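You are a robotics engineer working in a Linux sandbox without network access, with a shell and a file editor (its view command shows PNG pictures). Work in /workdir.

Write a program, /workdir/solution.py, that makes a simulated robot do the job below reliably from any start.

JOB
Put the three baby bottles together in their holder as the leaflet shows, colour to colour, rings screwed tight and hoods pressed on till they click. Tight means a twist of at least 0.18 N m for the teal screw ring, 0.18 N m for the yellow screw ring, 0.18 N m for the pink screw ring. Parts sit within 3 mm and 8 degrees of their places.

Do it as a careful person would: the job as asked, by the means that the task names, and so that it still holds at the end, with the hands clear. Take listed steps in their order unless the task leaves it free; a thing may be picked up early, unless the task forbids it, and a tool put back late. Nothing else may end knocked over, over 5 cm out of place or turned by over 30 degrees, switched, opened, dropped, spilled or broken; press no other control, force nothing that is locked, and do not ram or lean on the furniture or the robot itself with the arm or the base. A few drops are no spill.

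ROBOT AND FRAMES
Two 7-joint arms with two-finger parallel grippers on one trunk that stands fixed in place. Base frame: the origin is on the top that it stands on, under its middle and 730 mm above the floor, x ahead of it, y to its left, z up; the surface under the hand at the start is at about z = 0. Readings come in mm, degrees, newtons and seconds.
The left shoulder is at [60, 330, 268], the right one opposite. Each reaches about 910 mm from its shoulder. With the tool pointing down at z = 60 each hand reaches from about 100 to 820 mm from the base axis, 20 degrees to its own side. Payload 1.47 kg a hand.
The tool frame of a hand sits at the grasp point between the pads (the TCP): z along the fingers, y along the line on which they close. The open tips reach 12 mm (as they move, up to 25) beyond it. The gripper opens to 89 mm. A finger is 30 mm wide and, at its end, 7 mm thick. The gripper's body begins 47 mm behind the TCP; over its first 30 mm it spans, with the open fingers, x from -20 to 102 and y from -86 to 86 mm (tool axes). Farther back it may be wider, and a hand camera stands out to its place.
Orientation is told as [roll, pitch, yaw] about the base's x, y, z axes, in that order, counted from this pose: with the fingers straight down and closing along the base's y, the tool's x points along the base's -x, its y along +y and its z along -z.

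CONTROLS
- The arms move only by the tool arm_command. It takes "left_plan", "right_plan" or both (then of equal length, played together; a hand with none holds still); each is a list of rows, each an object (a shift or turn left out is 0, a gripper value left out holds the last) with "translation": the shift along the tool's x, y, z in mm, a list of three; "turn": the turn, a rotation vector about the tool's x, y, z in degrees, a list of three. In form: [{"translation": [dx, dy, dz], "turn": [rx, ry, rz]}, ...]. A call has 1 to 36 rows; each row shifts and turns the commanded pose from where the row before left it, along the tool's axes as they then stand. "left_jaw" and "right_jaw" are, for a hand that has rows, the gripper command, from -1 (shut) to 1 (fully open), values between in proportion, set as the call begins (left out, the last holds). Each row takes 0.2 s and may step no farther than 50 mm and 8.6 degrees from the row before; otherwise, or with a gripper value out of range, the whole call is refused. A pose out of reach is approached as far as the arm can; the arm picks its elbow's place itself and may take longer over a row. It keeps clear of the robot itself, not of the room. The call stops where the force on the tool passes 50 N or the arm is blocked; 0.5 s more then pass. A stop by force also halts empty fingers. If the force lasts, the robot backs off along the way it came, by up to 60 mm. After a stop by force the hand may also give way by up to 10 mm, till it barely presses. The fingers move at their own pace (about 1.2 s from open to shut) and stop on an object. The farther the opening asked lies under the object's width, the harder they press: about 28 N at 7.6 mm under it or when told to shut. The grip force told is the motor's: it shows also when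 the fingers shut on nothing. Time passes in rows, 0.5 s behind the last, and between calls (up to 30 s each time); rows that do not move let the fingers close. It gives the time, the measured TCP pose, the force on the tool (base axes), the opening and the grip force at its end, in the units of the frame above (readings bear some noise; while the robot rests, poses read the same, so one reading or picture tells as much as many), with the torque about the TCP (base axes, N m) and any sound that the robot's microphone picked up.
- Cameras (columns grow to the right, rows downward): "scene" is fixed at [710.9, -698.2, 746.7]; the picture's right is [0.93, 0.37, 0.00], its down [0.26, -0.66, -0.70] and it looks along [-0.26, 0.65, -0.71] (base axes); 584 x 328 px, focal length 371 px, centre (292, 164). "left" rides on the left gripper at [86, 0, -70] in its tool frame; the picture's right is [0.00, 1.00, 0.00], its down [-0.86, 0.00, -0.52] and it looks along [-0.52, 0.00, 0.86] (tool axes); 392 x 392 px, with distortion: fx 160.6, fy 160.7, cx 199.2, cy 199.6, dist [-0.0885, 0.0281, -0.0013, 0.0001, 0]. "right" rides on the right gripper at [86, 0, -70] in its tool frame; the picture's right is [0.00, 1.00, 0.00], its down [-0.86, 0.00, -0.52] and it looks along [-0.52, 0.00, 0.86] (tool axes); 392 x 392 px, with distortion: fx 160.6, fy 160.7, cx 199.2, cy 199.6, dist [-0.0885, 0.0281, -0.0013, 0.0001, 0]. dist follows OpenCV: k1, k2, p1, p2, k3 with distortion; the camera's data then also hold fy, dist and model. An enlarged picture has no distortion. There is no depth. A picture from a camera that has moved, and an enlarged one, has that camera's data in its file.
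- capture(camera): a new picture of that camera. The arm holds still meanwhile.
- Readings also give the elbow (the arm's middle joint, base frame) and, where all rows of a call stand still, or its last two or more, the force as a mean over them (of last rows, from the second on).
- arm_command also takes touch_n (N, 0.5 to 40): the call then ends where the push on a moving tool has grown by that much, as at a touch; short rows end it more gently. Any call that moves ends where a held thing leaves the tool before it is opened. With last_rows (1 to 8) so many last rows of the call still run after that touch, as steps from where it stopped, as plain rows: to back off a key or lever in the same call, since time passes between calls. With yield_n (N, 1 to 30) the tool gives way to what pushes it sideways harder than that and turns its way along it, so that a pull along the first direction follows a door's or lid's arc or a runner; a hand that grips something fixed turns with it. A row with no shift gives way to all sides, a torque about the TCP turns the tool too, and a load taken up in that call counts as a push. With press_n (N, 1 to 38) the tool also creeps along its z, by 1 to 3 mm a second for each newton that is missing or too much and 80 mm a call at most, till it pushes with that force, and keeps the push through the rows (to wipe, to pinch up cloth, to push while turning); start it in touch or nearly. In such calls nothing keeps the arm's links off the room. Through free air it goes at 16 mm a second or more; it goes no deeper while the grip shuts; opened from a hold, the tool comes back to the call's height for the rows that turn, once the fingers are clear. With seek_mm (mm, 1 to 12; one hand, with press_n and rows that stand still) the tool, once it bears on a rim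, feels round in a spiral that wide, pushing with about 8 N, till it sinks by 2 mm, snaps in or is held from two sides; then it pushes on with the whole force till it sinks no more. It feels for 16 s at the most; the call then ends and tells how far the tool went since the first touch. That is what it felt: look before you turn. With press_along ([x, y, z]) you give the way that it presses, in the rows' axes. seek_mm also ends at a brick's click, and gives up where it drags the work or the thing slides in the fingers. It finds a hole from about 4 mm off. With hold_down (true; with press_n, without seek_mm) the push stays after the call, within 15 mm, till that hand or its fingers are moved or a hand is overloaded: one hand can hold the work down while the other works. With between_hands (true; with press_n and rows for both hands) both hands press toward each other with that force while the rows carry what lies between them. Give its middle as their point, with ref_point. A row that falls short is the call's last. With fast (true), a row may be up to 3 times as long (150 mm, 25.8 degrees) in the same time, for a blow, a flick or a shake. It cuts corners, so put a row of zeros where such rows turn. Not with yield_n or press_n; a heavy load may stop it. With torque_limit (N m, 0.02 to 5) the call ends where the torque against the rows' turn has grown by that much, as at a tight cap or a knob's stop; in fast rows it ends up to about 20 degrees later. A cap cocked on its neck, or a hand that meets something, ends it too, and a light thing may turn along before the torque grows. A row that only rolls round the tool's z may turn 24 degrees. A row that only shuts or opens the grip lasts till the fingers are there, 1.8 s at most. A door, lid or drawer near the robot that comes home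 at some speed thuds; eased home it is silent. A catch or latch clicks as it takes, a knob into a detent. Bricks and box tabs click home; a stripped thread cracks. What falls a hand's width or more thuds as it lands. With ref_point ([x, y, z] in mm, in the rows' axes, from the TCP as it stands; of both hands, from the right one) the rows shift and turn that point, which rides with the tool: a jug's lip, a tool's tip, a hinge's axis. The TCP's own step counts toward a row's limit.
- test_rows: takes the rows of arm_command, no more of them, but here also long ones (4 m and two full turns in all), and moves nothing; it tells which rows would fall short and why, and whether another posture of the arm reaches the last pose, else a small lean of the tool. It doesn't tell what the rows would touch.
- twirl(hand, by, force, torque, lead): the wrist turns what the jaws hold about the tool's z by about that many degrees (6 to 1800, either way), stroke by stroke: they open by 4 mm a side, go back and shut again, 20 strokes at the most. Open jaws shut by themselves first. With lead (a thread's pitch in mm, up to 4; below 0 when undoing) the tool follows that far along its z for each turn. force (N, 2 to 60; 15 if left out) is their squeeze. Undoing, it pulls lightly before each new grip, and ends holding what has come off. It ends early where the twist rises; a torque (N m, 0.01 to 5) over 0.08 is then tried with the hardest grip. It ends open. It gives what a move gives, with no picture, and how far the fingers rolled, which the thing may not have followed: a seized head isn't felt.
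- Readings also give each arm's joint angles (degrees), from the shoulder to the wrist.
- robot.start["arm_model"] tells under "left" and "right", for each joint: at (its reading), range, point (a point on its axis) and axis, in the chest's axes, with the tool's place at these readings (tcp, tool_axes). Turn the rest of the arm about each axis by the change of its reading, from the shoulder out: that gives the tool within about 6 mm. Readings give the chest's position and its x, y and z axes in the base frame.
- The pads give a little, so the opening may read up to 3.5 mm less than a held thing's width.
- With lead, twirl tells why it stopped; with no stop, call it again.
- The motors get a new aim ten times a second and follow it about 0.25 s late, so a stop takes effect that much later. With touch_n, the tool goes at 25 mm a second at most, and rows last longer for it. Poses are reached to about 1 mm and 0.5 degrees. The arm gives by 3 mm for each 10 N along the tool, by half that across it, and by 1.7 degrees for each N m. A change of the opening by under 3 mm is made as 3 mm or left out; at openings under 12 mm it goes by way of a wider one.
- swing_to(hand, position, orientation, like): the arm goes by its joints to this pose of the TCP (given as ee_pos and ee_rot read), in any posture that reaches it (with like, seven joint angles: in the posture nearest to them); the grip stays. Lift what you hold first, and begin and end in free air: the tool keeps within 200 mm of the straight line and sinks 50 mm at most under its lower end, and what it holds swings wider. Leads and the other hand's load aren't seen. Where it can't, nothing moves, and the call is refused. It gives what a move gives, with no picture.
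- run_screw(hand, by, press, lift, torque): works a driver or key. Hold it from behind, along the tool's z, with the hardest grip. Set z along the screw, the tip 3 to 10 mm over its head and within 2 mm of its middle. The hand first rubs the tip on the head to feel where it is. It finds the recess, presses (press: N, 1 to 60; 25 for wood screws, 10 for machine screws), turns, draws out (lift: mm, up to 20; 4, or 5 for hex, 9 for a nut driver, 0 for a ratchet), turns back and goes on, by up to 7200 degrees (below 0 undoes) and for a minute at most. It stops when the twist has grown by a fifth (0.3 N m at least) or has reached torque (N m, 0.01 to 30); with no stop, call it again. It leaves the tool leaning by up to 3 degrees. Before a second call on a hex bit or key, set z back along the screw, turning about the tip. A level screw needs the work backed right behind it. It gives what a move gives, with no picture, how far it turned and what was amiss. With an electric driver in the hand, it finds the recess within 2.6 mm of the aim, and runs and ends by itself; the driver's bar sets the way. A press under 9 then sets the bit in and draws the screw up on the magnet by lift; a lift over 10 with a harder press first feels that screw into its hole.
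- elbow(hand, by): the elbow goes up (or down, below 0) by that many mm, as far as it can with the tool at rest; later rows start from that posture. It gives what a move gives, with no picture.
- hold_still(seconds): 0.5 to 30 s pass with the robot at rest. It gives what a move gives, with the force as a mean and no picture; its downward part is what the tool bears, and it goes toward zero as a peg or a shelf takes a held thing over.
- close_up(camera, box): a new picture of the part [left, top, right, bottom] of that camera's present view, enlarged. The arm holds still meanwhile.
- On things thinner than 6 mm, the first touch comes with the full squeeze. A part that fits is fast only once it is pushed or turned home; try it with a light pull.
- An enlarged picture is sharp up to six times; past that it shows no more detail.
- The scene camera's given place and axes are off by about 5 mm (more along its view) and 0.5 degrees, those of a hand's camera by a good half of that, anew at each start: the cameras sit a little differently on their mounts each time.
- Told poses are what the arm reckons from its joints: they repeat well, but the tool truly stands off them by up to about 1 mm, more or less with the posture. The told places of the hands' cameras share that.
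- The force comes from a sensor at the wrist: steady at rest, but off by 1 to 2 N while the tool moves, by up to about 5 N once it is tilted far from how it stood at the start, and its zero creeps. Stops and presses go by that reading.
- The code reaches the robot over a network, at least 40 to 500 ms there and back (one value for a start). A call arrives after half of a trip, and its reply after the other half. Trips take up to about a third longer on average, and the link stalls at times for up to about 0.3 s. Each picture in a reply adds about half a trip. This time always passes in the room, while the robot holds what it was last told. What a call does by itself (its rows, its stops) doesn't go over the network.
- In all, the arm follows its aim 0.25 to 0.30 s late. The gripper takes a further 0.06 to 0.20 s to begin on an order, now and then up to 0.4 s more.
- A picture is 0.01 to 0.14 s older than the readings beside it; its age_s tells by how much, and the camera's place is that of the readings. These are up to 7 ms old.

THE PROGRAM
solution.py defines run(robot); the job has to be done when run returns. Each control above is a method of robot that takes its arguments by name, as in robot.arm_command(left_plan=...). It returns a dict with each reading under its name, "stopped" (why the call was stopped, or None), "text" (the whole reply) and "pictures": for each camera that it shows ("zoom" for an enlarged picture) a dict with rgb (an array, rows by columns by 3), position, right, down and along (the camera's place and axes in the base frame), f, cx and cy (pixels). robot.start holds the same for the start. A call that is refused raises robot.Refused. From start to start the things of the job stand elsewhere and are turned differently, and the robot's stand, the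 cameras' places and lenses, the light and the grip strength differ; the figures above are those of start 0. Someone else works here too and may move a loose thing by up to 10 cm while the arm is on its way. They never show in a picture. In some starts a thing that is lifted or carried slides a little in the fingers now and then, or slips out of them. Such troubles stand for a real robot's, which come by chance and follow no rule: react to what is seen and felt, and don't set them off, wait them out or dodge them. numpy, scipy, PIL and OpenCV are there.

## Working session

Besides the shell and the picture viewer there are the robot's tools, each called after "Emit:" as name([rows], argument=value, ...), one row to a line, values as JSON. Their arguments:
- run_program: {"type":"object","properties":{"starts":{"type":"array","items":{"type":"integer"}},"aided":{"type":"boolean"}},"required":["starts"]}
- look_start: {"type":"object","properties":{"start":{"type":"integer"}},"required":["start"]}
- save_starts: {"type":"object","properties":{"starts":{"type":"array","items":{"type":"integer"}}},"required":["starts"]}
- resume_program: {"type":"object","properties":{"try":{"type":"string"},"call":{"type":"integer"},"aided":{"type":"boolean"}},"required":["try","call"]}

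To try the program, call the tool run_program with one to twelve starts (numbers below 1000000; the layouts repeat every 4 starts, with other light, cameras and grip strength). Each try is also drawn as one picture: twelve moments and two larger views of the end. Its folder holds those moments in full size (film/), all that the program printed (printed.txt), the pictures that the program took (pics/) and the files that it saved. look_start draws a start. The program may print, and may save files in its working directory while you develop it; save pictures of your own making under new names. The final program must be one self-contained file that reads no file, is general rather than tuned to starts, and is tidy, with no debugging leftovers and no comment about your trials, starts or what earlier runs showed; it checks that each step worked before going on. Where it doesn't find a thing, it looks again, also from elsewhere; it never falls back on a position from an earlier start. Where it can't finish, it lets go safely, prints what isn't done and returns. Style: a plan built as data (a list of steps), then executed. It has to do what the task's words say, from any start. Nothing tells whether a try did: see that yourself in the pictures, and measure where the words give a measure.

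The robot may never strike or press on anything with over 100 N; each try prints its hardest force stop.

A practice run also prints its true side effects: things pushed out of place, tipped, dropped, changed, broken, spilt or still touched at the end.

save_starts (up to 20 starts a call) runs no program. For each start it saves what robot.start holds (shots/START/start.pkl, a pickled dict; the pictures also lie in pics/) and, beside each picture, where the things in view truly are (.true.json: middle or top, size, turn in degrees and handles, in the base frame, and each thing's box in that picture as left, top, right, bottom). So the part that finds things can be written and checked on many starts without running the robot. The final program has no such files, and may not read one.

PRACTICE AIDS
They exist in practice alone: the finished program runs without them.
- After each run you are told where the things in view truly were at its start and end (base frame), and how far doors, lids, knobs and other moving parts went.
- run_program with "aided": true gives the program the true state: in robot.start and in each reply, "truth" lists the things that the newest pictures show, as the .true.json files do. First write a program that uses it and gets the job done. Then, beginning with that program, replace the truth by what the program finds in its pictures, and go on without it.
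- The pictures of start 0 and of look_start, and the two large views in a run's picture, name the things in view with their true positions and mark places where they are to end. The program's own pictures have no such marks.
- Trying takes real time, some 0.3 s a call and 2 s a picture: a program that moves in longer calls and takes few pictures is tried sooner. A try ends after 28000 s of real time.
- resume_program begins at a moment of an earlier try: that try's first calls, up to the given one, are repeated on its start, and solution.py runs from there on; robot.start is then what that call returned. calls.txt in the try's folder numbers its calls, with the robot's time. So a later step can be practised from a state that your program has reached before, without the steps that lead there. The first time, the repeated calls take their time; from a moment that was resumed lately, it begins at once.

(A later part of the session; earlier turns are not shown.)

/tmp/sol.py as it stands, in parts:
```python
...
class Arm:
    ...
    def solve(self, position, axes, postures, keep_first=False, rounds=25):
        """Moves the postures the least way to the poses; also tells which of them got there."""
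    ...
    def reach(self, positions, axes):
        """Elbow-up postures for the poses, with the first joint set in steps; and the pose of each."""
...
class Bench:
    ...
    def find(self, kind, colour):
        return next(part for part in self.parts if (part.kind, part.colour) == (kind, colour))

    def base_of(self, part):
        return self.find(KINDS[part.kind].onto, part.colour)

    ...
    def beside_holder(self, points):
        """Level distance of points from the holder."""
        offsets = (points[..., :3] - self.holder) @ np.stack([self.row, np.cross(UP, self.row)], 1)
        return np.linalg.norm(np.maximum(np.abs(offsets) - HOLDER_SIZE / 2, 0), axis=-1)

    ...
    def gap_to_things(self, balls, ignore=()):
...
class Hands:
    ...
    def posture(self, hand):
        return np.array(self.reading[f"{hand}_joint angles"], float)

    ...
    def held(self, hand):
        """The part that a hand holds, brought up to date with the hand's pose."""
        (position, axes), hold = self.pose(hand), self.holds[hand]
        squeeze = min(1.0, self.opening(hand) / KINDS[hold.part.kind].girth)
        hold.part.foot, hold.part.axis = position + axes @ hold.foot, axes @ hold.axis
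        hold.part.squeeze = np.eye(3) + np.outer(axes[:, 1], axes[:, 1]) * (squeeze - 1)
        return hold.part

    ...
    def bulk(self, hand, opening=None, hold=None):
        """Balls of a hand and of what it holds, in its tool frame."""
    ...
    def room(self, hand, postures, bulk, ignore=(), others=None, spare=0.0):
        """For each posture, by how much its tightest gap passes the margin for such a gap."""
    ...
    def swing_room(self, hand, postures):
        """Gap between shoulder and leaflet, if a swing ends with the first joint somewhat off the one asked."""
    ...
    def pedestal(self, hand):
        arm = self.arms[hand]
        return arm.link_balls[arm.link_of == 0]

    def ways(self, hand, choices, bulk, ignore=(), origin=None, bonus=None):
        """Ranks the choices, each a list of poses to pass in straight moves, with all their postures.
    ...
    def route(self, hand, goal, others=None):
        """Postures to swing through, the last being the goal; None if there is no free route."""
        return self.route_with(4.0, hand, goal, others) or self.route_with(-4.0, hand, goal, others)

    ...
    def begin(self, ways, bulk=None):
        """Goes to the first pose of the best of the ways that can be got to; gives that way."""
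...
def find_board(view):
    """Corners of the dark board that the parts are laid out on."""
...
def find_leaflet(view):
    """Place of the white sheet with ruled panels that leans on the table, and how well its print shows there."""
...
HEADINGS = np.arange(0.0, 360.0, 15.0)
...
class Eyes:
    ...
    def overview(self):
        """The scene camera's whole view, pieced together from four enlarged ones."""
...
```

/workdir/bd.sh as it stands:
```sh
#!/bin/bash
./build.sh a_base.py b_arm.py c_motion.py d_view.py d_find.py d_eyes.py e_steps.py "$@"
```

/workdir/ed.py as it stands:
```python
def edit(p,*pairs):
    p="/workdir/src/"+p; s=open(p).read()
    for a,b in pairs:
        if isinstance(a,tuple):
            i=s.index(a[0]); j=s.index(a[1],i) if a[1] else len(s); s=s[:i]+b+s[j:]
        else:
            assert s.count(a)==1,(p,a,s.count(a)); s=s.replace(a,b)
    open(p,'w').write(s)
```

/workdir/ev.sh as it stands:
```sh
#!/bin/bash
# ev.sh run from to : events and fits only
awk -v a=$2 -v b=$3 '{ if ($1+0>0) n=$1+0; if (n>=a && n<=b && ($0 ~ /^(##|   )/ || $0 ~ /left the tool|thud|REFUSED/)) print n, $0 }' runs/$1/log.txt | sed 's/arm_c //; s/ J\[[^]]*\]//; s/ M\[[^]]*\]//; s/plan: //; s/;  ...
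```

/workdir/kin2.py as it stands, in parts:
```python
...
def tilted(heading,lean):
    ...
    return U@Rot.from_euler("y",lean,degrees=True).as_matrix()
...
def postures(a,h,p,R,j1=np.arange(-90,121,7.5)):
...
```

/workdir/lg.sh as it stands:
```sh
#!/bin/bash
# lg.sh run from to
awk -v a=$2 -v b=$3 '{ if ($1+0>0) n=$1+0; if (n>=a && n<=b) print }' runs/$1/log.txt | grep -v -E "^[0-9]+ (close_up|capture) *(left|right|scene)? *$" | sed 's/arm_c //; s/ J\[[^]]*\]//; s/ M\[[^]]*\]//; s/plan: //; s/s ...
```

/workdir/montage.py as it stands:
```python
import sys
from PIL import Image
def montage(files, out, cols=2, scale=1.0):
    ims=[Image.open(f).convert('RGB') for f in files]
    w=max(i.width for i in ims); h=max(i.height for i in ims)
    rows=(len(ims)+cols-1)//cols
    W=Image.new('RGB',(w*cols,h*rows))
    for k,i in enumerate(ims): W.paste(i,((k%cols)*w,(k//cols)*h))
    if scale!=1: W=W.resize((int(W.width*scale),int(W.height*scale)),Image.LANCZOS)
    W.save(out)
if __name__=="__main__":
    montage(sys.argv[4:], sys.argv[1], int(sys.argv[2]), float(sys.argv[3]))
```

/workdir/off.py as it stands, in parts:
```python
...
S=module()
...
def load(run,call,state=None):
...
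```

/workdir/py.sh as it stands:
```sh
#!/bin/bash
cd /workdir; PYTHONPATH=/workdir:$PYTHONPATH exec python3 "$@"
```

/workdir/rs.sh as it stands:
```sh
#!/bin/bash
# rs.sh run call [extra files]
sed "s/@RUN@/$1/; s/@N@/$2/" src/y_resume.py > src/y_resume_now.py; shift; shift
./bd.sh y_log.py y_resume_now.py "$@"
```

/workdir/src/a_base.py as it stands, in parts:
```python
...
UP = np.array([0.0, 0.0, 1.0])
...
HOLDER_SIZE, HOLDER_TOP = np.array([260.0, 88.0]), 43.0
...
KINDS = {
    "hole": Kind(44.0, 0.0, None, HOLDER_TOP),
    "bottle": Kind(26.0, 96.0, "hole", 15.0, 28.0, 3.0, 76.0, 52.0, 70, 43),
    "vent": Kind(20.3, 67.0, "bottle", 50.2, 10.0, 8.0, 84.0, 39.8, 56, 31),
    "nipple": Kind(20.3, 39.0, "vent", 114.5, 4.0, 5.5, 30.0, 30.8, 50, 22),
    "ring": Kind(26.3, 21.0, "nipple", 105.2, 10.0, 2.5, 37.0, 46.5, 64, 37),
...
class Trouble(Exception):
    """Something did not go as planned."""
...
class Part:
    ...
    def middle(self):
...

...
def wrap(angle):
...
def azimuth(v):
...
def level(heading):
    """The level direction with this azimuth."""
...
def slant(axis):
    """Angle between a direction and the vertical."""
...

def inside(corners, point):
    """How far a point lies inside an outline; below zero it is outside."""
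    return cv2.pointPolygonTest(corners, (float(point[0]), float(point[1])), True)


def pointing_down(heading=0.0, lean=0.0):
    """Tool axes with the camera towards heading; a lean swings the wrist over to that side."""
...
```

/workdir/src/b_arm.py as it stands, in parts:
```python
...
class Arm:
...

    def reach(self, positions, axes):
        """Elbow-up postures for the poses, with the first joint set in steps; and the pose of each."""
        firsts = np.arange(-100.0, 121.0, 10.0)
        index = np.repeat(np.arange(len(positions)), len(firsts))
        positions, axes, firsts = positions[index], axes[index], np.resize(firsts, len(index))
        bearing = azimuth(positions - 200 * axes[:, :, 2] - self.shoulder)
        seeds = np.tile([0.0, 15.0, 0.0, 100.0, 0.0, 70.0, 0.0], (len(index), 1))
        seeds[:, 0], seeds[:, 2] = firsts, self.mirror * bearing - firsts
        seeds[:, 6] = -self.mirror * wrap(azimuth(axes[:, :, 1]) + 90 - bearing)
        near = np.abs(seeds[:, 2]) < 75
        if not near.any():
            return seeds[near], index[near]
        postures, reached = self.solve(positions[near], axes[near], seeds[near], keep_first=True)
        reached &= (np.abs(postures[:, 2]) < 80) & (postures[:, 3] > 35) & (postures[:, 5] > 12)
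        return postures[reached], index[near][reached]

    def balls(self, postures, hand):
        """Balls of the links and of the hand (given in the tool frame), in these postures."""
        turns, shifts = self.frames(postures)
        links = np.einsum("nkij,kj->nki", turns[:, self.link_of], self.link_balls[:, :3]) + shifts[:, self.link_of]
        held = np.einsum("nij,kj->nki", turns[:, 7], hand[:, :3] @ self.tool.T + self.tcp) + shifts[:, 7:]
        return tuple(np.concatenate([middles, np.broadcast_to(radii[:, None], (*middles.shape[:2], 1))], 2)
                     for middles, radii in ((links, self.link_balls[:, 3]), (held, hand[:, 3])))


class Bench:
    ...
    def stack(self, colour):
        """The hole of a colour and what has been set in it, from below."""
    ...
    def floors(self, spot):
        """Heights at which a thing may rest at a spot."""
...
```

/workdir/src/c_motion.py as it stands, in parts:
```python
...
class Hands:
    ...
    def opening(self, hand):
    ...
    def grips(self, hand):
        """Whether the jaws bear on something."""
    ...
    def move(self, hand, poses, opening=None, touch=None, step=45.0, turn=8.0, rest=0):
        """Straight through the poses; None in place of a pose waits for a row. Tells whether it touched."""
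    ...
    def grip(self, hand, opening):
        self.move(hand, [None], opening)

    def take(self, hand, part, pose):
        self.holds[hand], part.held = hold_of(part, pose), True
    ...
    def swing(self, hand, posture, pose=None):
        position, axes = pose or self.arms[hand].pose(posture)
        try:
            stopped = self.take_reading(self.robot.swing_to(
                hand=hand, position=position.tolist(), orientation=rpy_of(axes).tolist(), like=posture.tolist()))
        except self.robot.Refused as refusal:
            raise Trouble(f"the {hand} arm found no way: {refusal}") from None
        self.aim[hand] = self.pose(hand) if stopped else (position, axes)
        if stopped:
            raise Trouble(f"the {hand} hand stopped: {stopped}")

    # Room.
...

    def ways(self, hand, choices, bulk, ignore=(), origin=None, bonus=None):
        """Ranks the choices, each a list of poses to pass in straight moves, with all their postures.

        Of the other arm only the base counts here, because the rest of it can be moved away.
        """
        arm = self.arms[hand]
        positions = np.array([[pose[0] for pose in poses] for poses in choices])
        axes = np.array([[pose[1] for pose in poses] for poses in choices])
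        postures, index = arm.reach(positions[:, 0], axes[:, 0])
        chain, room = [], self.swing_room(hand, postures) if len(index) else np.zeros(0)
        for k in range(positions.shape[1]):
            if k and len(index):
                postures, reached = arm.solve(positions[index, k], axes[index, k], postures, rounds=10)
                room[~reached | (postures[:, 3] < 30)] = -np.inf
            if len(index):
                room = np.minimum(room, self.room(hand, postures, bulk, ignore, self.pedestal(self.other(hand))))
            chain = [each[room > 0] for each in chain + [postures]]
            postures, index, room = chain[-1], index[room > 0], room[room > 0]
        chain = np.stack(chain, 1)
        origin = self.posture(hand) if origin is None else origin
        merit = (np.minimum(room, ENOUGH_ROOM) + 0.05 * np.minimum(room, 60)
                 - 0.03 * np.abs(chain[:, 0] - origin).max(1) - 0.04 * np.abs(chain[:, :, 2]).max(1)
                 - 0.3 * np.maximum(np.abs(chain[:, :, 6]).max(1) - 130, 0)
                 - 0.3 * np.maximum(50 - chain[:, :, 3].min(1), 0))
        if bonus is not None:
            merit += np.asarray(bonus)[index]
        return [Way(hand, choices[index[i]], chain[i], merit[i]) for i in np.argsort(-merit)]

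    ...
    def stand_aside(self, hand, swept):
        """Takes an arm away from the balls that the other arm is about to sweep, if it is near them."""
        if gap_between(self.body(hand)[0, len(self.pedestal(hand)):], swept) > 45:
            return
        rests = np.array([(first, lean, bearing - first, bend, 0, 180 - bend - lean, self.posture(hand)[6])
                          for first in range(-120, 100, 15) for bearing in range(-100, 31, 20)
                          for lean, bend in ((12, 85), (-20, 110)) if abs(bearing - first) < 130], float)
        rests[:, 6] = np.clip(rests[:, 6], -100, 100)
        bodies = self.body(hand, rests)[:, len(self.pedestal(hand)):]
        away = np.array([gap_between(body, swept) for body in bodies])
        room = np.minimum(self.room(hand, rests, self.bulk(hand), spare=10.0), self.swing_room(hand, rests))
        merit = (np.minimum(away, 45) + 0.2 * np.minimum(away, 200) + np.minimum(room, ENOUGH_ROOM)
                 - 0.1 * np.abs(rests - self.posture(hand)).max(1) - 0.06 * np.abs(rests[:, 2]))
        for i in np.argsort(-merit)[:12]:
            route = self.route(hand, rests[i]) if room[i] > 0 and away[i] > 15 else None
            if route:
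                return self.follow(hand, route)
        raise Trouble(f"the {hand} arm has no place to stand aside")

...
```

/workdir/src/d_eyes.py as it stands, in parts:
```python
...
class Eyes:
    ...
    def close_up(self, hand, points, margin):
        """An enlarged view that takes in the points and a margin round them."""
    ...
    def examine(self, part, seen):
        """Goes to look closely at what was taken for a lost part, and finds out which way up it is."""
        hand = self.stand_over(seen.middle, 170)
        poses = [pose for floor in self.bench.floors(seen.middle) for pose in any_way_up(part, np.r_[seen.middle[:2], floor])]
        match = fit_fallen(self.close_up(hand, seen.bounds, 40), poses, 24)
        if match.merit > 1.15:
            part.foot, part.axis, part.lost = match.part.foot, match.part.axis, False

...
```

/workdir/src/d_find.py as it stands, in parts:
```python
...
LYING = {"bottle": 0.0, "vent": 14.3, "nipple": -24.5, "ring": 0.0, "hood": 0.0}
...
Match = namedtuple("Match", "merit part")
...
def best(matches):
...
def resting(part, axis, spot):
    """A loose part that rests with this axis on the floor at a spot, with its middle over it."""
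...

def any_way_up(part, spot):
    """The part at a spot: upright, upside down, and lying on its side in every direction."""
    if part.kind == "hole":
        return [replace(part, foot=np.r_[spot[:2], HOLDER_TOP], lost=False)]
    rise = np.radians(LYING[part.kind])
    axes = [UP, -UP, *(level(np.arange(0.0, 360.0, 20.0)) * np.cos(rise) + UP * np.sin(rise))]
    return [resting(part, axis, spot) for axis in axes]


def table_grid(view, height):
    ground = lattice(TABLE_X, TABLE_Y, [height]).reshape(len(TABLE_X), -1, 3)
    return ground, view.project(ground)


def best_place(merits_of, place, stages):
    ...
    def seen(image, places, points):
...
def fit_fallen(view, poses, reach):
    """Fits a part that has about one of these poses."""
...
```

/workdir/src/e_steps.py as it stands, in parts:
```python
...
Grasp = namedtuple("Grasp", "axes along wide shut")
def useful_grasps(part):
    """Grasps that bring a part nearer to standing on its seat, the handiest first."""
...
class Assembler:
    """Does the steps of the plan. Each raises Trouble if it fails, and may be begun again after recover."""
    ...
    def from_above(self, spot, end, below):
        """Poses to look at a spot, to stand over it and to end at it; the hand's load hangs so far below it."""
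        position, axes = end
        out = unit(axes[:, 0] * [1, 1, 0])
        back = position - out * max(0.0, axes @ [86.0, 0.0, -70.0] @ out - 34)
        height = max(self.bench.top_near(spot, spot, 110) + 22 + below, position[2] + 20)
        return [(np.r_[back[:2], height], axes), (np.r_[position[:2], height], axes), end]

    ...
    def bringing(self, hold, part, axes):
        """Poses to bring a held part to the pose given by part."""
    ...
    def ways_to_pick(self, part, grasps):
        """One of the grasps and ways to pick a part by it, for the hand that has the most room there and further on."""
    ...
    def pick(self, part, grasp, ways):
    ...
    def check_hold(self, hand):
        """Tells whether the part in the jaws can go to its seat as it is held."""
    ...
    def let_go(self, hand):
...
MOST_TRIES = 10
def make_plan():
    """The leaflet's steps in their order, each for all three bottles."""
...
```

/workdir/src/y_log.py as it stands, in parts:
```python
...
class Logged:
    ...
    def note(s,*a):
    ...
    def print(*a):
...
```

```bash
cd /workdir; ./ev.sh 032_start14 60 72 200; echo; ./ev.sh 032_start14 108 185 200; echo; ./ev.sh 032_start16 1 10 200; echo; ./ev.sh 032_start17 145 160 200
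```

```text
64 seated bottle yellow m 1.68 at [405.6, -65.4, 15.3] tilt 0 az 56 err [-0.3, -0.3, 0.3] true tilt 0 yaw 165.0
64 ## Next: stand the pink bottle in its hole.
66 resting bottle pink m -0.72 at [502.9, -267.6, 9.3] tilt 0 az -134 err [45.9, -26.6, 0.3] true tilt 0 yaw 134.0
66 ## Trouble: the pink bottle is not where it was.
69 resting vent teal m 2.13 at [595.0, -179.8, 9.3] tilt 0 az 143 err [0.0, 0.2, -0.2] true tilt 0 yaw 135.0
69 resting vent yellow m 1.80 at [654.8, -240.3, 9.3] tilt 0 az 145 err [-0.2, -0.3, -0.2] true tilt 0 yaw 135.0
69 scan for 1 found 1 ['bottle pink [457.0, -240.0, 57.0] tilt 0 m 0.82']
71 fallen bottle pink m 2.19 at [456.6, -241.0, 9.1] tilt 0 az 24 err [-0.4, 0.0, 0.1] true tilt 0 yaw 134.0
71 ## Next: stand the pink bottle in its hole.

109 resting bottle teal m 1.72 at [465.8, -127.0, 14.9] tilt 0 az -41 err [0.8, 0.0, -0.1] true tilt 0 yaw 150.0
110 110 [174] r {2} p[465.2,-126.3,218.6] r[0.4,0.2,-74.8] F[0.1,-0.2,0.0] w30.4 g0.0 stopped in row 2 (right hand): the held thing left the tool
110 ## Trouble: the right hand stopped: stopped in row 2 (right hand): the held thing left the tool.
118 resting bottle teal m 1.39 at [465.3, -127.2, 15.0] tilt 0 az 142 err [0.3, -1.2, 0.0] true tilt 0 yaw 150.0
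118 resting bottle yellow m 1.85 at [406.2, -66.0, 15.0] tilt 0 az 104 err [0.2, -1.0, -0.0] true tilt 0 yaw 165.0
118 resting bottle pink m 1.91 at [345.0, -5.1, 15.1] tilt 0 az -178 err [1.0, -0.1, 0.1] true tilt 0 yaw 134.0
121 seated vent teal m 2.33 at [465.5, -126.4, 50.7] tilt 0 az -178 err [0.2, -0.4, -0.8] true tilt 0 yaw -179.0
121 ## Next: put a vent into the yellow bottle.
124 resting vent yellow m 2.45 at [656.0, -239.7, 9.3] tilt 0 az 139 err [1.0, 0.3, -0.2] true tilt 0 yaw 135.0
127 resting vent yellow m 1.92 at [656.3, -238.9, 9.2] tilt 0 az 151 err [1.3, 1.1, -0.3] true tilt 0 yaw 135.0
131 held vent yellow m 1.89 at [656.1, -238.9, 106.0] tilt 0 az -89 err [1.1, 0.8, 0.5] true tilt 1 yaw 135.0
134 resting bottle yellow m 1.95 at [406.4, -65.7, 15.0] tilt 0 az 12 err [0.4, -0.7, -0.0] true tilt 0 yaw 165.0
136 held vent yellow m 1.93 at [407.3, -68.9, 137.7] tilt 2 az 110 err [0.0, -1.0, -0.8] true tilt 1 yaw -165.0
142 seated vent yellow m 2.13 at [406.7, -65.6, 50.6] tilt 0 az 81 err [-0.3, -0.3, -0.9] true tilt 0 yaw -165.0
142 ## Next: put a vent into the pink bottle.
145 resting vent pink m 2.49 at [715.7, -300.3, 9.2] tilt 0 az -94 err [0.7, -0.3, -0.3] true tilt 0 yaw 135.0
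148 resting vent pink m 2.52 at [715.9, -300.1, 9.2] tilt 0 az -66 err [0.9, -0.1, -0.3] true tilt 0 yaw 135.0
151 held vent pink m 2.26 at [715.3, -300.3, 84.9] tilt 1 az -24 err [0.8, -0.5, -0.6] true tilt 0 yaw 135.0
154 resting bottle pink m 2.11 at [344.8, -5.0, 15.0] tilt 0 az -51 err [0.8, 0.0, -0.0] true tilt 0 yaw 134.0
156 held vent pink m 2.29 at [344.7, -4.9, 139.2] tilt 0 az -129 err [0.6, -0.0, -0.3] true tilt 0 yaw 150.0
163 seated vent pink m 2.17 at [344.3, -4.7, 50.5] tilt 0 az 84 err [0.3, -0.4, -1.0] true tilt 0 yaw 150.0
163 ## Next: set a nipple on the teal bottle.
165 resting nipple teal m 2.24 at [200.5, 33.6, 9.1] tilt 0 az 174 err [0.5, -0.4, -0.4] true tilt 0 yaw 135.0
168 resting nipple teal m 2.58 at [201.1, 33.8, 9.1] tilt 0 az 154 err [1.1, -0.2, -0.4] true tilt 0 yaw 135.0
170 ## Trouble: the fingers did not shut on the nipple for the teal bottle.
175 resting nipple yellow m 1.91 at [139.7, 94.5, 9.2] tilt 0 az 179 err [-0.3, 0.5, -0.3] true tilt 0 yaw 135.0
175 resting nipple pink m 2.06 at [80.1, 154.9, 9.2] tilt 0 az -88 err [0.1, 0.9, -0.3] true tilt 0 yaw 135.0
175 resting ring teal m 1.88 at [141.5, 213.9, 9.3] tilt 0 az -102 err [1.5, -0.1, -0.2] true tilt 0 yaw 45.0
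175 resting ring yellow m 1.59 at [261.3, 92.3, 9.4] tilt 0 az -77 err [1.3, -1.7, -0.1] true tilt 0 yaw 45.0
175 resting ring pink m 1.80 at [201.2, 153.6, 9.3] tilt 0 az -89 err [1.2, -0.4, -0.2] true tilt 0 yaw 45.0
175 resting hood teal m 2.60 at [324.7, 156.1, 9.0] tilt 0 az -31 err [0.7, -0.9, 0.0] true tilt 0 yaw 45.0
175 scan for 1 found 1 ['nipple teal [210.0, 35.0, 28.0] tilt 180 m 0.89']
178 fallen nipple teal m 2.00 at [199.8, 33.9, 9.1] tilt 0 az 60 err [-0.2, -0.1, -0.4] true tilt 0 yaw 137.0
178 ## Next: set a nipple on the teal bottle.
181 resting nipple teal m 2.25 at [200.5, 33.5, 9.1] tilt 0 az 33 err [0.5, -0.5, -0.4] true tilt 0 yaw 137.0
184 resting nipple teal m 2.59 at [201.1, 34.0, 9.1] tilt 0 az 20 err [1.1, 0.0, -0.4] true tilt 0 yaw 137.0

4 scan for 18 found 18 
4 ## Trouble: the right arm has no place to stand aside.
4 ## Next: find the parts.
8 scan for 18 found 18 

147 resting nipple teal m 2.15 at [347.9, 216.5, 9.1] tilt 0 az -167 err [3.9, 11.5, -0.4] true tilt 0 yaw 100.0
147 ## Trouble: the nipple for the teal bottle has been moved.
149 ## Next: set a nipple on the teal bottle.
151 resting nipple teal m -0.50 at [353.9, 219.3, 9.1] tilt 0 az -163 err [20.9, 35.3, -0.4] true tilt 0 yaw 102.0
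151 ## Trouble: the nipple for the teal bottle is not where it was.
156 resting nipple yellow m 1.80 at [353.1, 316.0, 9.2] tilt 0 az -3 err [0.1, -1.0, -0.3] true tilt 0 yaw 91.0
156 resting nipple pink m 1.62 at [352.6, 400.6, 9.2] tilt 0 az 95 err [0.6, -1.4, -0.3] true tilt 0 yaw 91.0
156 resting ring yellow m 1.52 at [437.7, 233.3, 9.0] tilt 0 az 97 err [-1.3, 1.3, -0.5] true tilt 0 yaw 1.0
156 resting ring pink m 1.78 at [437.4, 315.9, 9.2] tilt 0 az -92 err [-0.6, -1.1, -0.3] true tilt 0 yaw 1.0
156 resting hood teal m 2.49 at [527.5, 233.0, 9.0] tilt 0 az -134 err [-1.5, -0.0, 0.0] true tilt 0 yaw 1.0
156 scan for 1 found 1 ['nipple teal [342.0, 195.0, 28.0] tilt 180 m 0.81']
159 fallen nipple teal m 2.32 at [333.0, 184.3, 9.1] tilt 0 az 150 err [-0.0, 0.3, -0.4] true tilt 0 yaw 102.0
159 ## Next: set a nipple on the teal bottle.
```

```bash
cd /workdir; ./lg.sh 032_start14 169 171 200; for r in runs/032_start*; do echo $r $(grep -A3 -E "jaw: 22" $r/log.txt | grep -oE "w[0-9.]+ g[0-9.]+" | head -8 | tr '\n' ' '); done; python3 montage.py /tmp/m.png 3 0.7 runs/032_start18/pics/{163,169,187}_zoom.png runs/032_start18/pics/{168,184}_zoom.png runs/032_start18/pics/203_right.png; ls runs/032_start18 | tr '\n' ' '
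```

```text
169 [267] r {1} p[201.4,34.1,39.3] r[0.1,-0.1,-165.2] F[0.1,-0.2,0.2] w49.6 g0.2  
170 [269] r {1,jaw: 22} p[201.3,34.2,39.7] r[0.1,-0.1,-165.2] F[0.0,-0.3,0.3] w31.9 g0.1  
## Trouble: the fingers did not shut on the nipple for the teal bottle.
171 [271] r {1,jaw: 50} p[201.3,34.1,39.6] r[0.1,-0.1,-165.2] F[-0.1,-0.1,0.1] w50.4 g0.0  
runs/032_start12 w24.4 g5.3 w24.1 g4.7 w24.4 g5.7 w24.1 g5.3 w24.1 g5.0 w24.1 g5.5
runs/032_start13 w23.9 g4.4 w23.9 g4.2 w23.6 g4.7 w23.6 g4.2 w23.2 g4.9 w23.2 g4.6
runs/032_start14 w31.9 g0.1 w50.4 g0.0 w50.4 g0.1 w23.6 g7.6 w24.0 g5.5 w24.0 g5.3 w24.0 g5.6 w24.0 g7.4
runs/032_start15 w24.4 g5.5 w24.4 g5.5 w24.4 g5.4 w24.4 g4.6 w24.4 g5.6 w24.4 g5.7
runs/032_start16 w24.0 g5.0 w24.0 g4.5 w24.5 g5.1 w24.0 g5.1 w24.0 g5.3 w24.0 g5.2
runs/032_start17 w24.4 g5.2 w24.4 g5.1 w24.0 g5.6 w24.0 g5.2 w24.0 g5.3 w24.0 g5.1
runs/032_start18
runs/032_start19 w23.9 g5.0 w23.9 g4.5 w23.6 g4.0 w23.6 g4.9 w23.9 g3.8 w23.9 g4.1
runs/032_start20 w24.1 g4.6 w24.1 g4.4 w24.1 g5.4 w24.1 g5.0 w24.1 g4.4 w24.1 g4.7
runs/032_start21 w24.0 g4.8 w24.0 g4.5 w24.0 g4.7 w23.5 g5.3 w23.5 g5.0 w23.5 g5.0
runs/032_start6 w23.9 g4.7 w23.9 g4.7 w23.9 g4.9 w23.5 g5.2 w24.4 g4.6 w24.4 g4.2
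runs/032_start9 w24.4 g5.1 w24.4 g5.3 w24.4 g5.6 w24.4 g5.4 w24.4 g5.6 w24.0 g5.3
calls.txt f0103_fit_fallen_vent.pkl f0110_fit_held_vent.pkl f0119_fit_fallen_vent.pkl f0131_fit_resting_bottle.pkl f0145_fit_resting_bottle.pkl f0158_fit_resting_bottle.pkl film film.png log.txt pics printed.txt s0000.pkl s0024.pkl s0044.pkl s0065.pkl s0085.pkl s0103.pkl s0119.pkl s0141.pkl s0154.pkl solution.py start.pkl 
```

View /tmp/m.png

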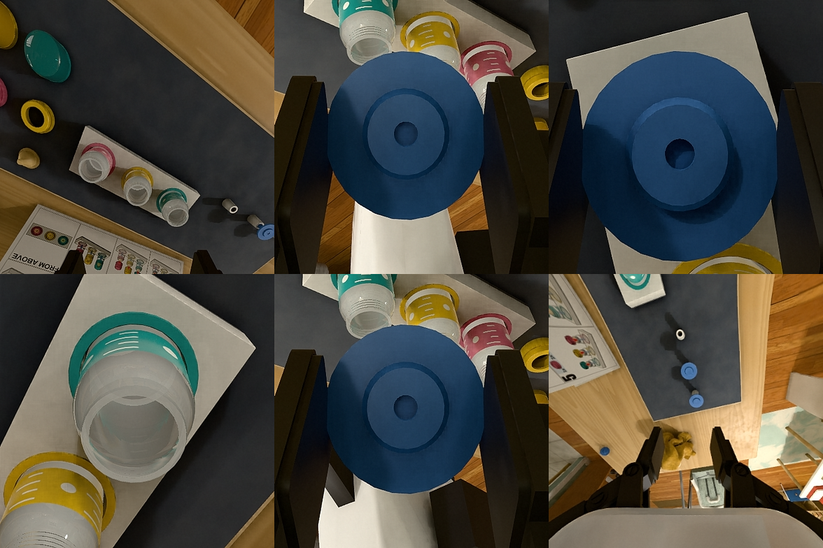

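```bash
cd /workdir; cat > /tmp/t.py <<'E'
from off import *
A,K=load("032_start18",173); H,B=A.hands,A.bench; H.holds=dict.fromkeys(S.HANDS)
for p in B.parts: p.held=False
B.find("vent","teal").lost=True
print(B.leaflet,B.doubt,K.q)
spot=np.array([485,-780,22.]); height=170
choices=[[(np.r_[spot[:2],height]+S.level(h)*(0.3*height-68),S.pointing_down(h))] for h in S.HEADINGS]
h="right"; arm=H.arms[h]
P,idx=arm.reach(np.array([c[0][0] for c in choices]),np.array([c[0][1] for c in choices]))
print(len(P)); 
r=H.room(h,P,H.bulk(h),(),H.pedestal("left")); sr=H.swing_room(h,P)
for j in np.unique(P[:,0].round()):
    m=P[:,0].round()==j; print(j,m.sum(),r[m].max().round(),sr[m].max().round(),P[m][0])
W=H.ways(h,choices,H.bulk(h)); print(len(W))
for w in W[:8]: print(w.postures[0],round(w.merit),H.route(h,w.postures[0],H.pedestal("left")))
E
./py.sh /tmp/t.py; head -8 runs/032_start16/log.txt | cut -c1-250;  grep -n -m3 leaflet runs/032_start16/log.txt; sed -n 9,22p runs/032_start16/log.txt | cut -c1-220
```

```text
[ 318.4 -204.3   48.5] 0.0 {'left': array([ 17.,  12., -17.,  85.,   0.,  83.,  78.]), 'right': array([  40.,   39.,  -57.,   66.,   32.,   90., -130.])}
204
-90.0 16 -7.0 -1.0 [-90.   46.   61.6  84.3 -41.1  74.2 -24.6]
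-80.0 22 -16.0 -9.0 [-80.   36.9  43.6  85.5 -26.5  68.2 -32.2]
-70.0 22 -20.0 -12.0 [-70.   32.5  29.1  86.1 -16.7  65.7 -37.8]
-60.0 22 -22.0 -12.0 [-60.   30.3  15.7  86.5  -8.7  64.4 -42.5]
-50.0 23 -21.0 -12.0 [-50.   29.5   2.8  86.6  -1.5  64.  -46.9]
-40.0 22 -20.0 -11.0 [-40.   29.8 -10.   86.5   5.5  64.2 -51.1]
-30.0 22 -21.0 -11.0 [-30.   31.4 -23.1  86.3  13.   65.  -55.6]
-20.0 23 -20.0 -11.0 [-20.   34.6 -37.   85.9  21.8  66.8 -60.7]
-10.0 22 -20.0 -11.0 [-10.   41.  -52.9  85.   33.6  70.8 -67.2]
0.0 10 -22.0 -14.0 [  0.   59.5 -79.3  82.6  58.3  84.6 -78.2]
0
## Next: find the parts.
1 close_up scene 
2 close_up scene 
3 close_up scene 
4 close_up scene 
   scan for 18 found 18 
## Trouble: the right arm has no place to stand aside.
## Next: find the parts.
49:   leaflet [261.3, -48.0, 2.0] errors {'scene': [0.88, -4.17, 14.27, 0.39, 0.31, 0.18], 'right': [1.67, 1.54, -3.03, -0.15, -0.03, -0.06], 'left': [0.45, 0.89, -1.09, -0.03, 0.21, 0.09]}
5 close_up scene 
6 close_up scene 
7 close_up scene 
8 close_up scene 
   scan for 18 found 18 
9 [18] r swing  p[567.1,-491.8,370.4] r[2.7,-9.7,-99.2] F[-0.2,-0.3,-0.3] M[0.03,-0.03,0.01] w88.7 g0.1 J[30,12,-50,85,0,83,-100]  
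10 [22] l swing  p[442.4,-58.9,170.2] r[0.1,0.1,-165.2] F[0.0,0.2,0.1] M[-0.02,0.0,0.02] w88.7 g0.0 J[49,17,-4,105,1,58,59]  
11 capture left 
12 close_up left 
13 [25] l arm_c {plan: 4} p[442.5,-58.6,169.8] r[-0.2,0.0,104.8] F[-0.2,0.2,0.0] M[-0.02,-0.03,0.01] w88.7 g0.0 J[38,18,8,105,-3,58,-28]  
14 close_up left 
15 [27] l arm_c {plan: 4} p[442.6,-58.4,169.8] r[0.0,-0.1,15.0] F[-0.1,0.4,-0.2] M[-0.06,-0.02,0.02] w88.7 g0.1 J[27,18,21,104,-8,58,-114]  
16 close_up left 
17 [31] l swing  p[597.6,331.7,332.2] r[0.1,0.4,80.1] F[-0.3,0.5,0.1] M[-0.03,-0.06,0.0] w88.7 g0.1 J[0,12,0,85,0,83,-100]  
```

```bash
cd /workdir; cat > /tmp/t.py <<'E'
from off import *
A,K=load("032_start18",173); H,B=A.hands,A.bench; H.holds=dict.fromkeys(S.HANDS)
for p in B.parts: p.held=False
B.find("vent","teal").lost=True
h="right"; arm=H.arms[h]; print(arm.limits.T)
spot=np.array([485,-780,22.]); rng=np.random.default_rng(0)
for z in (170,45):
  n=3000; hd=rng.random(n)*360; ax=np.array([S.pointing_down(x) for x in hd]); pos=np.tile(np.r_[spot[:2],z],(n,1))
  seeds=rng.uniform(*arm.limits.T,(n,7)); P,ok=arm.solve(pos,ax,seeds,rounds=40); P=P[ok]
  r=np.minimum(H.room(h,P,H.bulk(h),(),H.pedestal("left")),H.swing_room(h,P)); print(z,len(P),(r>0).sum())
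  G=P[r>0]; R=r[r>0]
  for j in np.unique((G[:,0]/15).round()):
    m=(G[:,0]/15).round()==j; i=R[m].argmax(); print(j*15,m.sum(),R[m][i].round(),G[m][i], H.route(h,G[m][i],H.pedestal("left")) is not None)
E
./py.sh /tmp/t.py
cat > /tmp/t2.py <<'E'
from off import *
A,K=load("032_start16",0); H,B=A.hands,A.bench
print(K.q)
E
./py.sh /tmp/t2.py
```

```text
[[-169. -110. -169.    3. -169.  -89. -169.]
 [ 169.  112.  169.  175.  169.  172.  169.]]
170 906 407
90.0 164 51.0 [  87.3  -69.3  -91.1   78.   -69.6   93.2 -155.3] True
105.0 98 51.0 [  97.6 -100.1  -51.8   78.  -111.1  124.   133.7] True
120.0 49 50.0 [ 112.5  -34.9 -151.6   82.3  -17.2   67.1  -21.2] True
135.0 50 50.0 [ 141.7  -32.3  168.9   82.7    6.5   65.6 -156.4] True
150.0 16 50.0 [155.2 -35.3 150.2  82.2  18.1  67.3 -19.4] True
165.0 30 50.0 [166.7 -41.2 132.3  81.4  31.   71.    5.4] True
45 816 352
-90.0 32 5.0 [-94.5  91.3  94.9  83.9 -91.8  94.8  56.6] False
90.0 145 41.0 [  90.7 -110.   -63.7   84.9 -114.2  112.6   47.5] True
105.0 37 41.0 [  98.8  -52.8 -132.8   87.   -42.7   59.5  -97.3] True
120.0 58 41.0 [ 124.6  -41.6 -169.    89.2   -9.5   50.1  -58.7] True
135.0 29 41.0 [142.1 -41.6 169.   89.2   9.5  50.1 -89.8] True
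150.0 39 41.0 [ 157.1  -45.8  149.3   88.3   27.1   53.5 -159.3] True
165.0 12 41.0 [157.7 -46.1 148.4  88.2  27.9  53.7 -63.9] True
{'left': array([-54.5, -24.9,  25. , 129. ,  10.7,  74.2, 145.5]), 'right': array([  26.1,    7.6,   13.9,   91.7,   -1.9,   80.8, -139.9])}
```

```bash
cd /workdir; ls runs/032_start16/pics | head -24 | tr '\n' ' '; cat runs/032_start16/pics/003_zoom.json; cat > /tmp/t2.py <<'E'
from off import *
from PIL import Image
def pic(f):
    d=json.load(open(f[:-4]+".json")); d["rgb"]=np.array(Image.open(f).convert("RGB")); return d
fs=sorted(glob.glob("/workdir/runs/032_start16/pics/*_zoom.png"))
for k in (0,4):
    A,K=load("032_start16",0); H,B,E=A.hands,A.bench,A.eyes
    it=iter(fs[k:k+4]); E.enlarged=lambda c,b: pic(next(it))
    sc=E.overview(); B.board=S.find_board(sc); B.doubt=15.; B.leaflet,m=S.find_leaflet(sc); print(B.leaflet,m)
    for h in S.HANDS: print(h,H.room(h,H.posture(h)[None],H.bulk(h),spare=10.),H.swing_room(h,H.posture(h)[None]))
    h="right"
    for j in range(-120,100,15):
        P=np.array([[j,12,-20-j,85,0,83,-100.]]); print(j,H.room(h,P,H.bulk(h),spare=10.),H.swing_room(h,P),end="; ")
    print()
E
./py.sh /tmp/t2.py
```

```text
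000_left.json 000_left.png 000_right.json 000_right.png 000_scene.json 000_scene.png 001_zoom.json 001_zoom.png 002_zoom.json 002_zoom.png 003_zoom.json 003_zoom.png 004_zoom.json 004_zoom.png 005_zoom.json 005_zoom.png 007_zoom.json 007_zoom.png 008_zoom.json 008_zoom.png 009_zoom.json 009_zoom.png 013_left.json 013_left.png {"position": [977.7, -825.4, 1033.0], "right": [0.8264, 0.5631, 0.0], "down": [0.3876, -0.5688, -0.7254], "along": [-0.4085, 0.5995, -0.6883], "f": 812.0, "cx": 57.8, "cy": 295.6, "age_s": 0.035}[253.3 -63.    2. ] 0.87583494
left [51.3] [57.3]
right [-6.4] [-2.8]
-120 [-3.8] [2.7]; -105 [-13.5] [-8.9]; -90 [-25.3] [-21.9]; -75 [-43.2] [-41.7]; -60 [-60.4] [-58.]; -45 [-75.1] [-64.2]; -30 [-62.9] [-59.9]; -15 [-51.4] [-47.9]; 0 [-29.2] [-29.9]; 15 [-15.] [-10.4]; 30 [-3.8] [1.3]; 45 [-4.3] [5.5]; 60 [-4.8] [5.]; 75 [-5.3] [4.5]; 90 [-5.7] [4.1]; 
[264.  -68.3   2.5] 0.8803224
left [57.2] [63.8]
right [1.2] [8.9]
-120 [-5.] [-0.4]; -105 [-16.7] [-12.1]; -90 [-31.9] [-33.]; -75 [-55.9] [-51.]; -60 [-66.9] [-60.1]; -45 [-65.1] [-59.8]; -30 [-56.9] [-48.8]; -15 [-39.9] [-39.]; 0 [-17.4] [-18.1]; 15 [-3.3] [1.3]; 30 [1.1] [10.9]; 45 [0.6] [10.3]; 60 [0.1] [9.9]; 75 [-0.4] [9.4]; 90 [-0.7] [9.1]; 
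```

```bash
cd /workdir; cat > /tmp/p.py <<'E'
from ed import edit
edit("b_arm.py",(("    def reach(self, positions, axes):","    def balls(self, postures, hand):"),'''    def reach(self, positions, axes, backward):
        """Elbow-up postures for the poses, with the first joint set in steps; and the pose of each.

        Backward ones have the shoulder turned the other way round.
        """
        firsts = np.arange(-160.0, 161.0, 20.0) if backward else np.arange(-100.0, 121.0, 10.0)
        index = np.repeat(np.arange(len(positions)), len(firsts))
        positions, axes, firsts = positions[index], axes[index], np.resize(firsts, len(index))
        bearing = azimuth(positions - 200 * axes[:, :, 2] - self.shoulder)
        seeds = np.tile([0.0, -25.0 if backward else 15.0, 0.0, 100.0, 0.0, 70.0, 0.0], (len(index), 1))
        seeds[:, 0], seeds[:, 2] = firsts, wrap(self.mirror * bearing - firsts)
        seeds[:, 6] = -self.mirror * wrap(azimuth(axes[:, :, 1]) + 90 - bearing)
        near = np.abs(wrap(seeds[:, 2] + 180 * backward)) < 75
        if not near.any():
            return seeds[near], index[near]
        postures, reached = self.solve(positions[near], axes[near], seeds[near], keep_first=True)
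        reached &= (np.abs(wrap(postures[:, 2] + 180 * backward)) < 80) & (postures[:, 3] > 35) & (postures[:, 5] > 12)
        return postures[reached], index[near][reached]

'''))
edit("c_motion.py",('''        self.move(hand, [None], opening)

''','''        """Sets the jaws, and waits on if they have neither got there nor met a thing."""
        self.move(hand, [None], opening)
        short = opening - self.opening(hand)
        if short > 3 or short < -3 and not self.grips(hand):
            self.move(hand, [], rest=4)

'''),
('''        except self.robot.Refused as refusal:
            raise Trouble(f"the {hand} arm found no way: {refusal}") from None
''','''        except self.robot.Refused as refusal:
            if np.abs(posture - self.posture(hand)).max() < 40:
                raise Trouble(f"the {hand} arm found no way: {refusal}") from None
            self.swing(hand, (posture + self.posture(hand)) / 2)
            return self.swing(hand, posture, pose)
'''),
('''origin=None, bonus=None):
        """Ranks''','''origin=None, bonus=None, backward=False):
        """Ranks'''),
("arm.reach(positions[:, 0], axes[:, 0])","arm.reach(positions[:, 0], axes[:, 0], backward)"),
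('''        chain = np.stack(chain, 1)
''','''        if not len(index) and not backward:
            return self.ways(hand, choices, bulk, ignore, origin, bonus, backward=True)
        chain = np.stack(chain, 1)
'''),
('''                 - 0.3 * np.maximum(50 - chain[:, :, 3].min(1), 0))''','''                 - 0.3 * np.maximum(50 - chain[:, :, 3].min(1), 0) - 60 * backward)'''),
('''        merit = (np.minimum(away, 45)''','''        least = min(0.0, self.room(hand, self.posture(hand)[None], self.bulk(hand), spare=10.0)[0] - 1)
        merit = (np.minimum(away, 45)'''),
("if room[i] > 0 and away[i] > 15","if room[i] > least and away[i] > 15"))
edit("e_steps.py",("back = position - out * max(0.0, axes @ [86.0, 0.0, -70.0] @ out - 34)","back = position - out * max(52.0, axes @ [86.0, 0.0, -70.0] @ out - 34)"))
edit("d_find.py",(("def any_way_up(part, spot):","def table_grid"),'''def any_way_up(part, spot):
    """The part at a spot: upright, upside down, and lying on its side in every direction."""
    if part.kind == "hole":
        return [replace(part, foot=np.r_[spot[:2], HOLDER_TOP], lost=False)]
    return [resting(part, axis, spot) for axis in (UP, -UP, *tilted(90 - LYING[part.kind], 18))]


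def leaning(part, spot):
    """The part at a spot, as it may stand if it leans on something."""
    return [resting(part, axis, spot) for tilt in range(18, 180, 18)
            for axis in tilted(tilt, round(18 * np.sin(np.radians(tilt))))]


'''))
edit("a_base.py",('''def inside(corners''','''def tilted(tilt, count):
    """Directions all round, at this angle to the vertical."""
    return level(np.arange(count) * 360.0 / count) * np.sin(np.radians(tilt)) + UP * np.cos(np.radians(tilt))


def inside(corners'''))
edit("d_eyes.py",(('''        poses = [pose for floor in self.bench.floors(seen.middle)''','''        if match.merit > 1.15:'''),'''        view, match = self.close_up(hand, seen.bounds, 40), Match(0.0, part)
        for poses_at, doubt in ((any_way_up, 0.0), (leaning, 0.15)):
            if match.merit < 1.7:
                poses = [pose for floor in self.bench.floors(seen.middle) for pose in poses_at(part, np.r_[seen.middle[:2], floor])]
                fit = fit_fallen(view, poses, 24)
                match = best([match, Match(fit.merit - doubt, fit.part)])
'''))
E
./py.sh /tmp/p.py; ./rs.sh 032_start18 154; grep -n "" runs/032_start18/calls.txt | sed -n '152,163p' | cut -c1-100; cat src/x_truth.py | head -5
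```

```text
152:152 231.0 s close_up
153:153 234.5 s swing_to
154:154 234.6 s close_up
155:155 234.8 s close_up
156:156 237.4 s swing_to
157:157 239.0 s swing_to
158:158 239.1 s close_up
159:159 240.5 s arm_command
160:160 241.3 s arm_command
161:161 243.4 s swing_to
162:162 244.8 s arm_command
163:163 246.0 s arm_command
NAMES={"vented bottle":"bottle","vent tube":"vent","bottle nipple":"nipple","screw ring":"ring","bottle hood":"hood"}
def things(truth):
    out=[]
    for t in truth or []:
        for n,k in NAMES.items():
```

```bash
cd /workdir; cat > stop.sh <<'E'
#!/bin/bash
# stop.sh K : y_stop.py cuts the plan after K steps
printf '_mp=make_plan\ndef make_plan(): return _mp()[:%d]\n' $1 > src/y_stop.py
E
chmod +x stop.sh; ./stop.sh 5; ./rs.sh 032_start18 154 y_stop.py; python3 -c "import solution"
```

```text
(no output)
```

Emit:
resume_program(try="runs/032_start18", call=163, aided=true)

```text
start 18: the program ran to its end; ended at 284 s after 27 calls; force stops 0; side effects: none; picture: runs/033_start18/film.png
truly, at the start (base frame, mm): bottle holder middle [404.0, -66.0, 26.0], turned 135.0 degrees; teal vented bottle middle [577.0, -317.0, 57.0], turned 135.0 degrees; vent tube middle [595.0, -180.0, 43.0], turned 135.0 degrees; bottle nipple middle [200.0, 34.0, 29.0], turned 135.0 degrees; yellow vented bottle middle [637.0, -378.0, 57.0], turned 135.0 degrees; vent tube middle [655.0, -240.0, 43.0], turned 135.0 degrees; bottle nipple middle [140.0, 94.0, 29.0], turned 135.0 degrees; pink vented bottle middle [517.0, -257.0, 57.0], turned 135.0 degrees; vent tube middle [715.0, -300.0, 43.0], turned 135.0 degrees; bottle nipple middle [80.0, 154.0, 29.0], turned 135.0 degrees; teal screw ring middle [140.0, 214.0, 20.0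], turned 45.0 degrees; teal bottle hood middle [324.0, 157.0, 33.0], turned 45.0 degrees; yellow screw ring middle [260.0, 94.0, 20.0], turned 45.0 degrees; yellow bottle hood middle [264.0, 217.0, 33.0], turned 45.0 degrees; pink screw ring middle [200.0, 154.0, 20.0], turned 45.0 degrees; pink bottle hood middle [204.0, 278.0, 33.0], turned 45.0 degrees
truly, at the end (base frame, mm): bottle holder middle [404.0, -66.0, 26.0], turned 135.0 degrees; teal vented bottle middle [465.0, -127.0, 63.0], turned 151.0 degrees; vent tube middle [466.0, -128.0, 85.0], turned 154.0 degrees; bottle nipple middle [200.0, 34.0, 29.0], turned 135.0 degrees; yellow vented bottle middle [405.0, -66.0, 63.0], turned 165.0 degrees; vent tube middle [655.0, -240.0, 43.0], turned 135.0 degrees; bottle nipple middle [140.0, 94.0, 29.0], turned 135.0 degrees; pink vented bottle middle [345.0, -5.0, 63.0], turned 150.0 degrees; vent tube middle [715.0, -300.0, 43.0], turned 135.0 degrees; bottle nipple middle [80.0, 154.0, 29.0], turned 135.0 degrees; teal screw ring middle [140.0, 214.0, 20.0], turned 45.0 degrees; teal bottle hood middle [324.0, 157.0, 33.0], turned 45.0 degrees; yellow screw ring middle [260.0, 94.0, 20.0], turned 45.0 degrees; yellow bottle hood middle [264.0, 217.0, 33.0], turned 45.0 degrees; pink screw ring middle [200.0, 154.0, 20.0], turned 45.0 degrees; pink bottle hood middle [204.0, 278.0, 33.0], turned 45.0 degrees
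[154 246] Trouble: the vent for the teal bottle has slipped out of the fingers.
[181 284] All three bottles are put together.
[181 284] real: 41 s, cpu 4 s
```

```bash
cd /workdir; ./ev.sh 033_start18 0 999 200; grep -E "swing" runs/033_start18/log.txt | grep -oE "^[0-9]+|J\[.*" | paste - - | cut -c1-120
```

```text
 ## Next: put a vent into the teal bottle.
 ## Trouble: the vent for the teal bottle has slipped out of the fingers.
159 resting vent yellow m 1.95 at [654.8, -240.4, 9.1] tilt 0 az -139 err [-0.2, -0.4, -0.4] true tilt 0 yaw 135.0
159 scan for 1 found 0 []
159 scan for 1 found 1 ['vent teal [479.0, -777.0, 22.0] tilt 76 m 0.59']
161 fallen vent teal m 2.20 at [466.3, -812.9, 3.7] tilt 75 az 64 err [-0.6, 0.3, -0.7] true tilt 75 yaw 4.0
161 ## Next: put a vent into the teal bottle.
163 resting vent teal m 2.19 at [466.7, -812.9, 3.9] tilt 75 az 65 err [-0.4, 0.3, -0.5] true tilt 75 yaw 4.0
168 held vent teal m 2.31 at [465.8, -814.0, 58.0] tilt 75 az 64 err [-0.2, 0.2, -1.5] true tilt 75 yaw 2.0
170 resting bottle teal m 1.89 at [464.4, -127.5, 14.9] tilt 0 az 78 err [-0.6, -0.5, -0.1] true tilt 0 yaw 150.0
172 held vent teal m 2.26 at [463.1, -127.9, 132.5] tilt 0 az 16 err [-1.7, 0.2, -1.0] true tilt 0 yaw 155.0
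179 seated vent teal m 2.34 at [464.9, -127.7, 50.5] tilt 0 az -11 err [-0.9, 0.3, -1.0] true tilt 0 yaw 154.0
181 ## All three bottles are put together.
181 ## real: 41 s, cpu 4 s
157	J[50,23,-79,96,23,80,133]  
160	J[98,-39,-130,86,-30,70,78] want [100,-37,-133,86,-28,69,76]  
162	J[121,-43,-132,96,-76,84,131]  
169	J[42,10,-20,108,14,92,18]  
```

```bash
cd /workdir; cat > src/y_lay.py <<'E'
# practice only: sets parts down gently in odd places and poses, then forgets where they are
LAY_P=dict(bottle=.3,vent=.3,nipple=.5,ring=.35,hood=.35)
_fit=Assembler.fit; _laid=Counter(); _rng=[]; MOST_TRIES=14
def _lay(self,part):
    hands,bench,rng=self.hands,self.bench,_rng[0]
    grasps=useful_grasps(part)
    if part.upright and part.kind in("ring","hood","nipple"): grasps=[Grasp([pointing_down(h,30.) for h in HEADINGS],*grasps[0][1:])]+grasps
    found=next((f for g in grasps if (f:=self.ways_to_pick(part,[g]))),None)
    if not found: return _fit(self,part)
    a,b=part.middle.copy(),bench.base_of(part).foot
    hand=self.pick(part,*found); self.check_hold(hand); hold=hands.holds[hand]; hands.held(hand)
    off_board=rng.random()<(.5 if part.kind=="nipple" else .15); near=rng.random()<.5
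    for k in range(400):
        believed=a+(b-a)*rng.random(); spot=believed+np.r_[rng.normal(size=2)*100,0]; e=inside(bench.board,spot)
        if k<200 and (off_board!=(e<0) or near and not off_board and bench.gap_to_things(np.r_[spot[:2],20,0][None],[part])>50) or e<-60: continue
        if bench.beside_holder(spot)<20: continue
        spot[2]=9 if e>-10 else 0
        lean=rng.choice([-55.,-55.,-55.,-45.,35.] if slant(-hold.axis)>60 else [-55.,-55.,-55.,-50.,0.]); axes=pointing_down(rng.random()*360,lean)
        ways=hands.ways(hand,[self.bringing(hold,resting(part,axes@hold.axis,spot+UP),axes)],hands.bulk(hand,KINDS[part.kind].wide,hold),[part])
        if ways and ways[0].merit>-30: break
    else: return
    position,axes=hands.begin(ways).poses[-1]
    hands.move(hand,[(np.r_[position[:2],hands.aim[hand][0][2]],axes)])
    if not hands.move(hand,[(position+25*UP,axes)],touch=4,step=10): hands.move(hand,[(position-12*UP,axes)],touch=3,step=3)
    self.let_go(hand); tilt=slant(part.axis)
    part.lost,part.foot,part.axis=True,np.r_[believed[:2],120.],UP.copy()
    LOG.note(f"## LAID {part} at {np.round(spot).tolist()} tilt {tilt:.0f} edge {e:.0f}")
def _f(self,part):
    if not _rng: _rng.append(np.random.default_rng(int(LOG.start["pictures"]["scene"]["rgb"].sum())))
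    p=[LAY_P[part.kind],.25,0][_laid[part]]
    if not any(self.hands.holds.values()) and _rng[0].random()<p:
        _laid[part]+=1; return _lay(self,part)
    if _laid[part]<1 or _rng[0].random()<.5: _laid[part]=2
    return _fit(self,part)
Assembler.fit=_f
E
cat > tr.sh <<'E'
#!/bin/bash
# tr.sh run : the story of troubles in short
for d in runs/$1_start*; do echo "== $d"; ./ev.sh $(basename $d) 0 9999 200 | grep -E "LAID|Trouble|fallen|scan for [0-4] |Not done|thud|m (-|0\.)" | grep -v -E "arm_c|swing" | sed -E 's/ for the (teal|yellow|pink) bottle//; s/^([0-9]+) ## /\1 /; s/ yaw .*//; s/; the commanded.*//; s/\.[0-9](,|\])/\1/g; s/scan for //; s/found 0 \[\]/-/' | cut -c1-${2:-110}; done
E
chmod +x tr.sh; ./bd.sh y_log.py y_lay.py; python3 -c "import solution"
```

```text
(no output)
```

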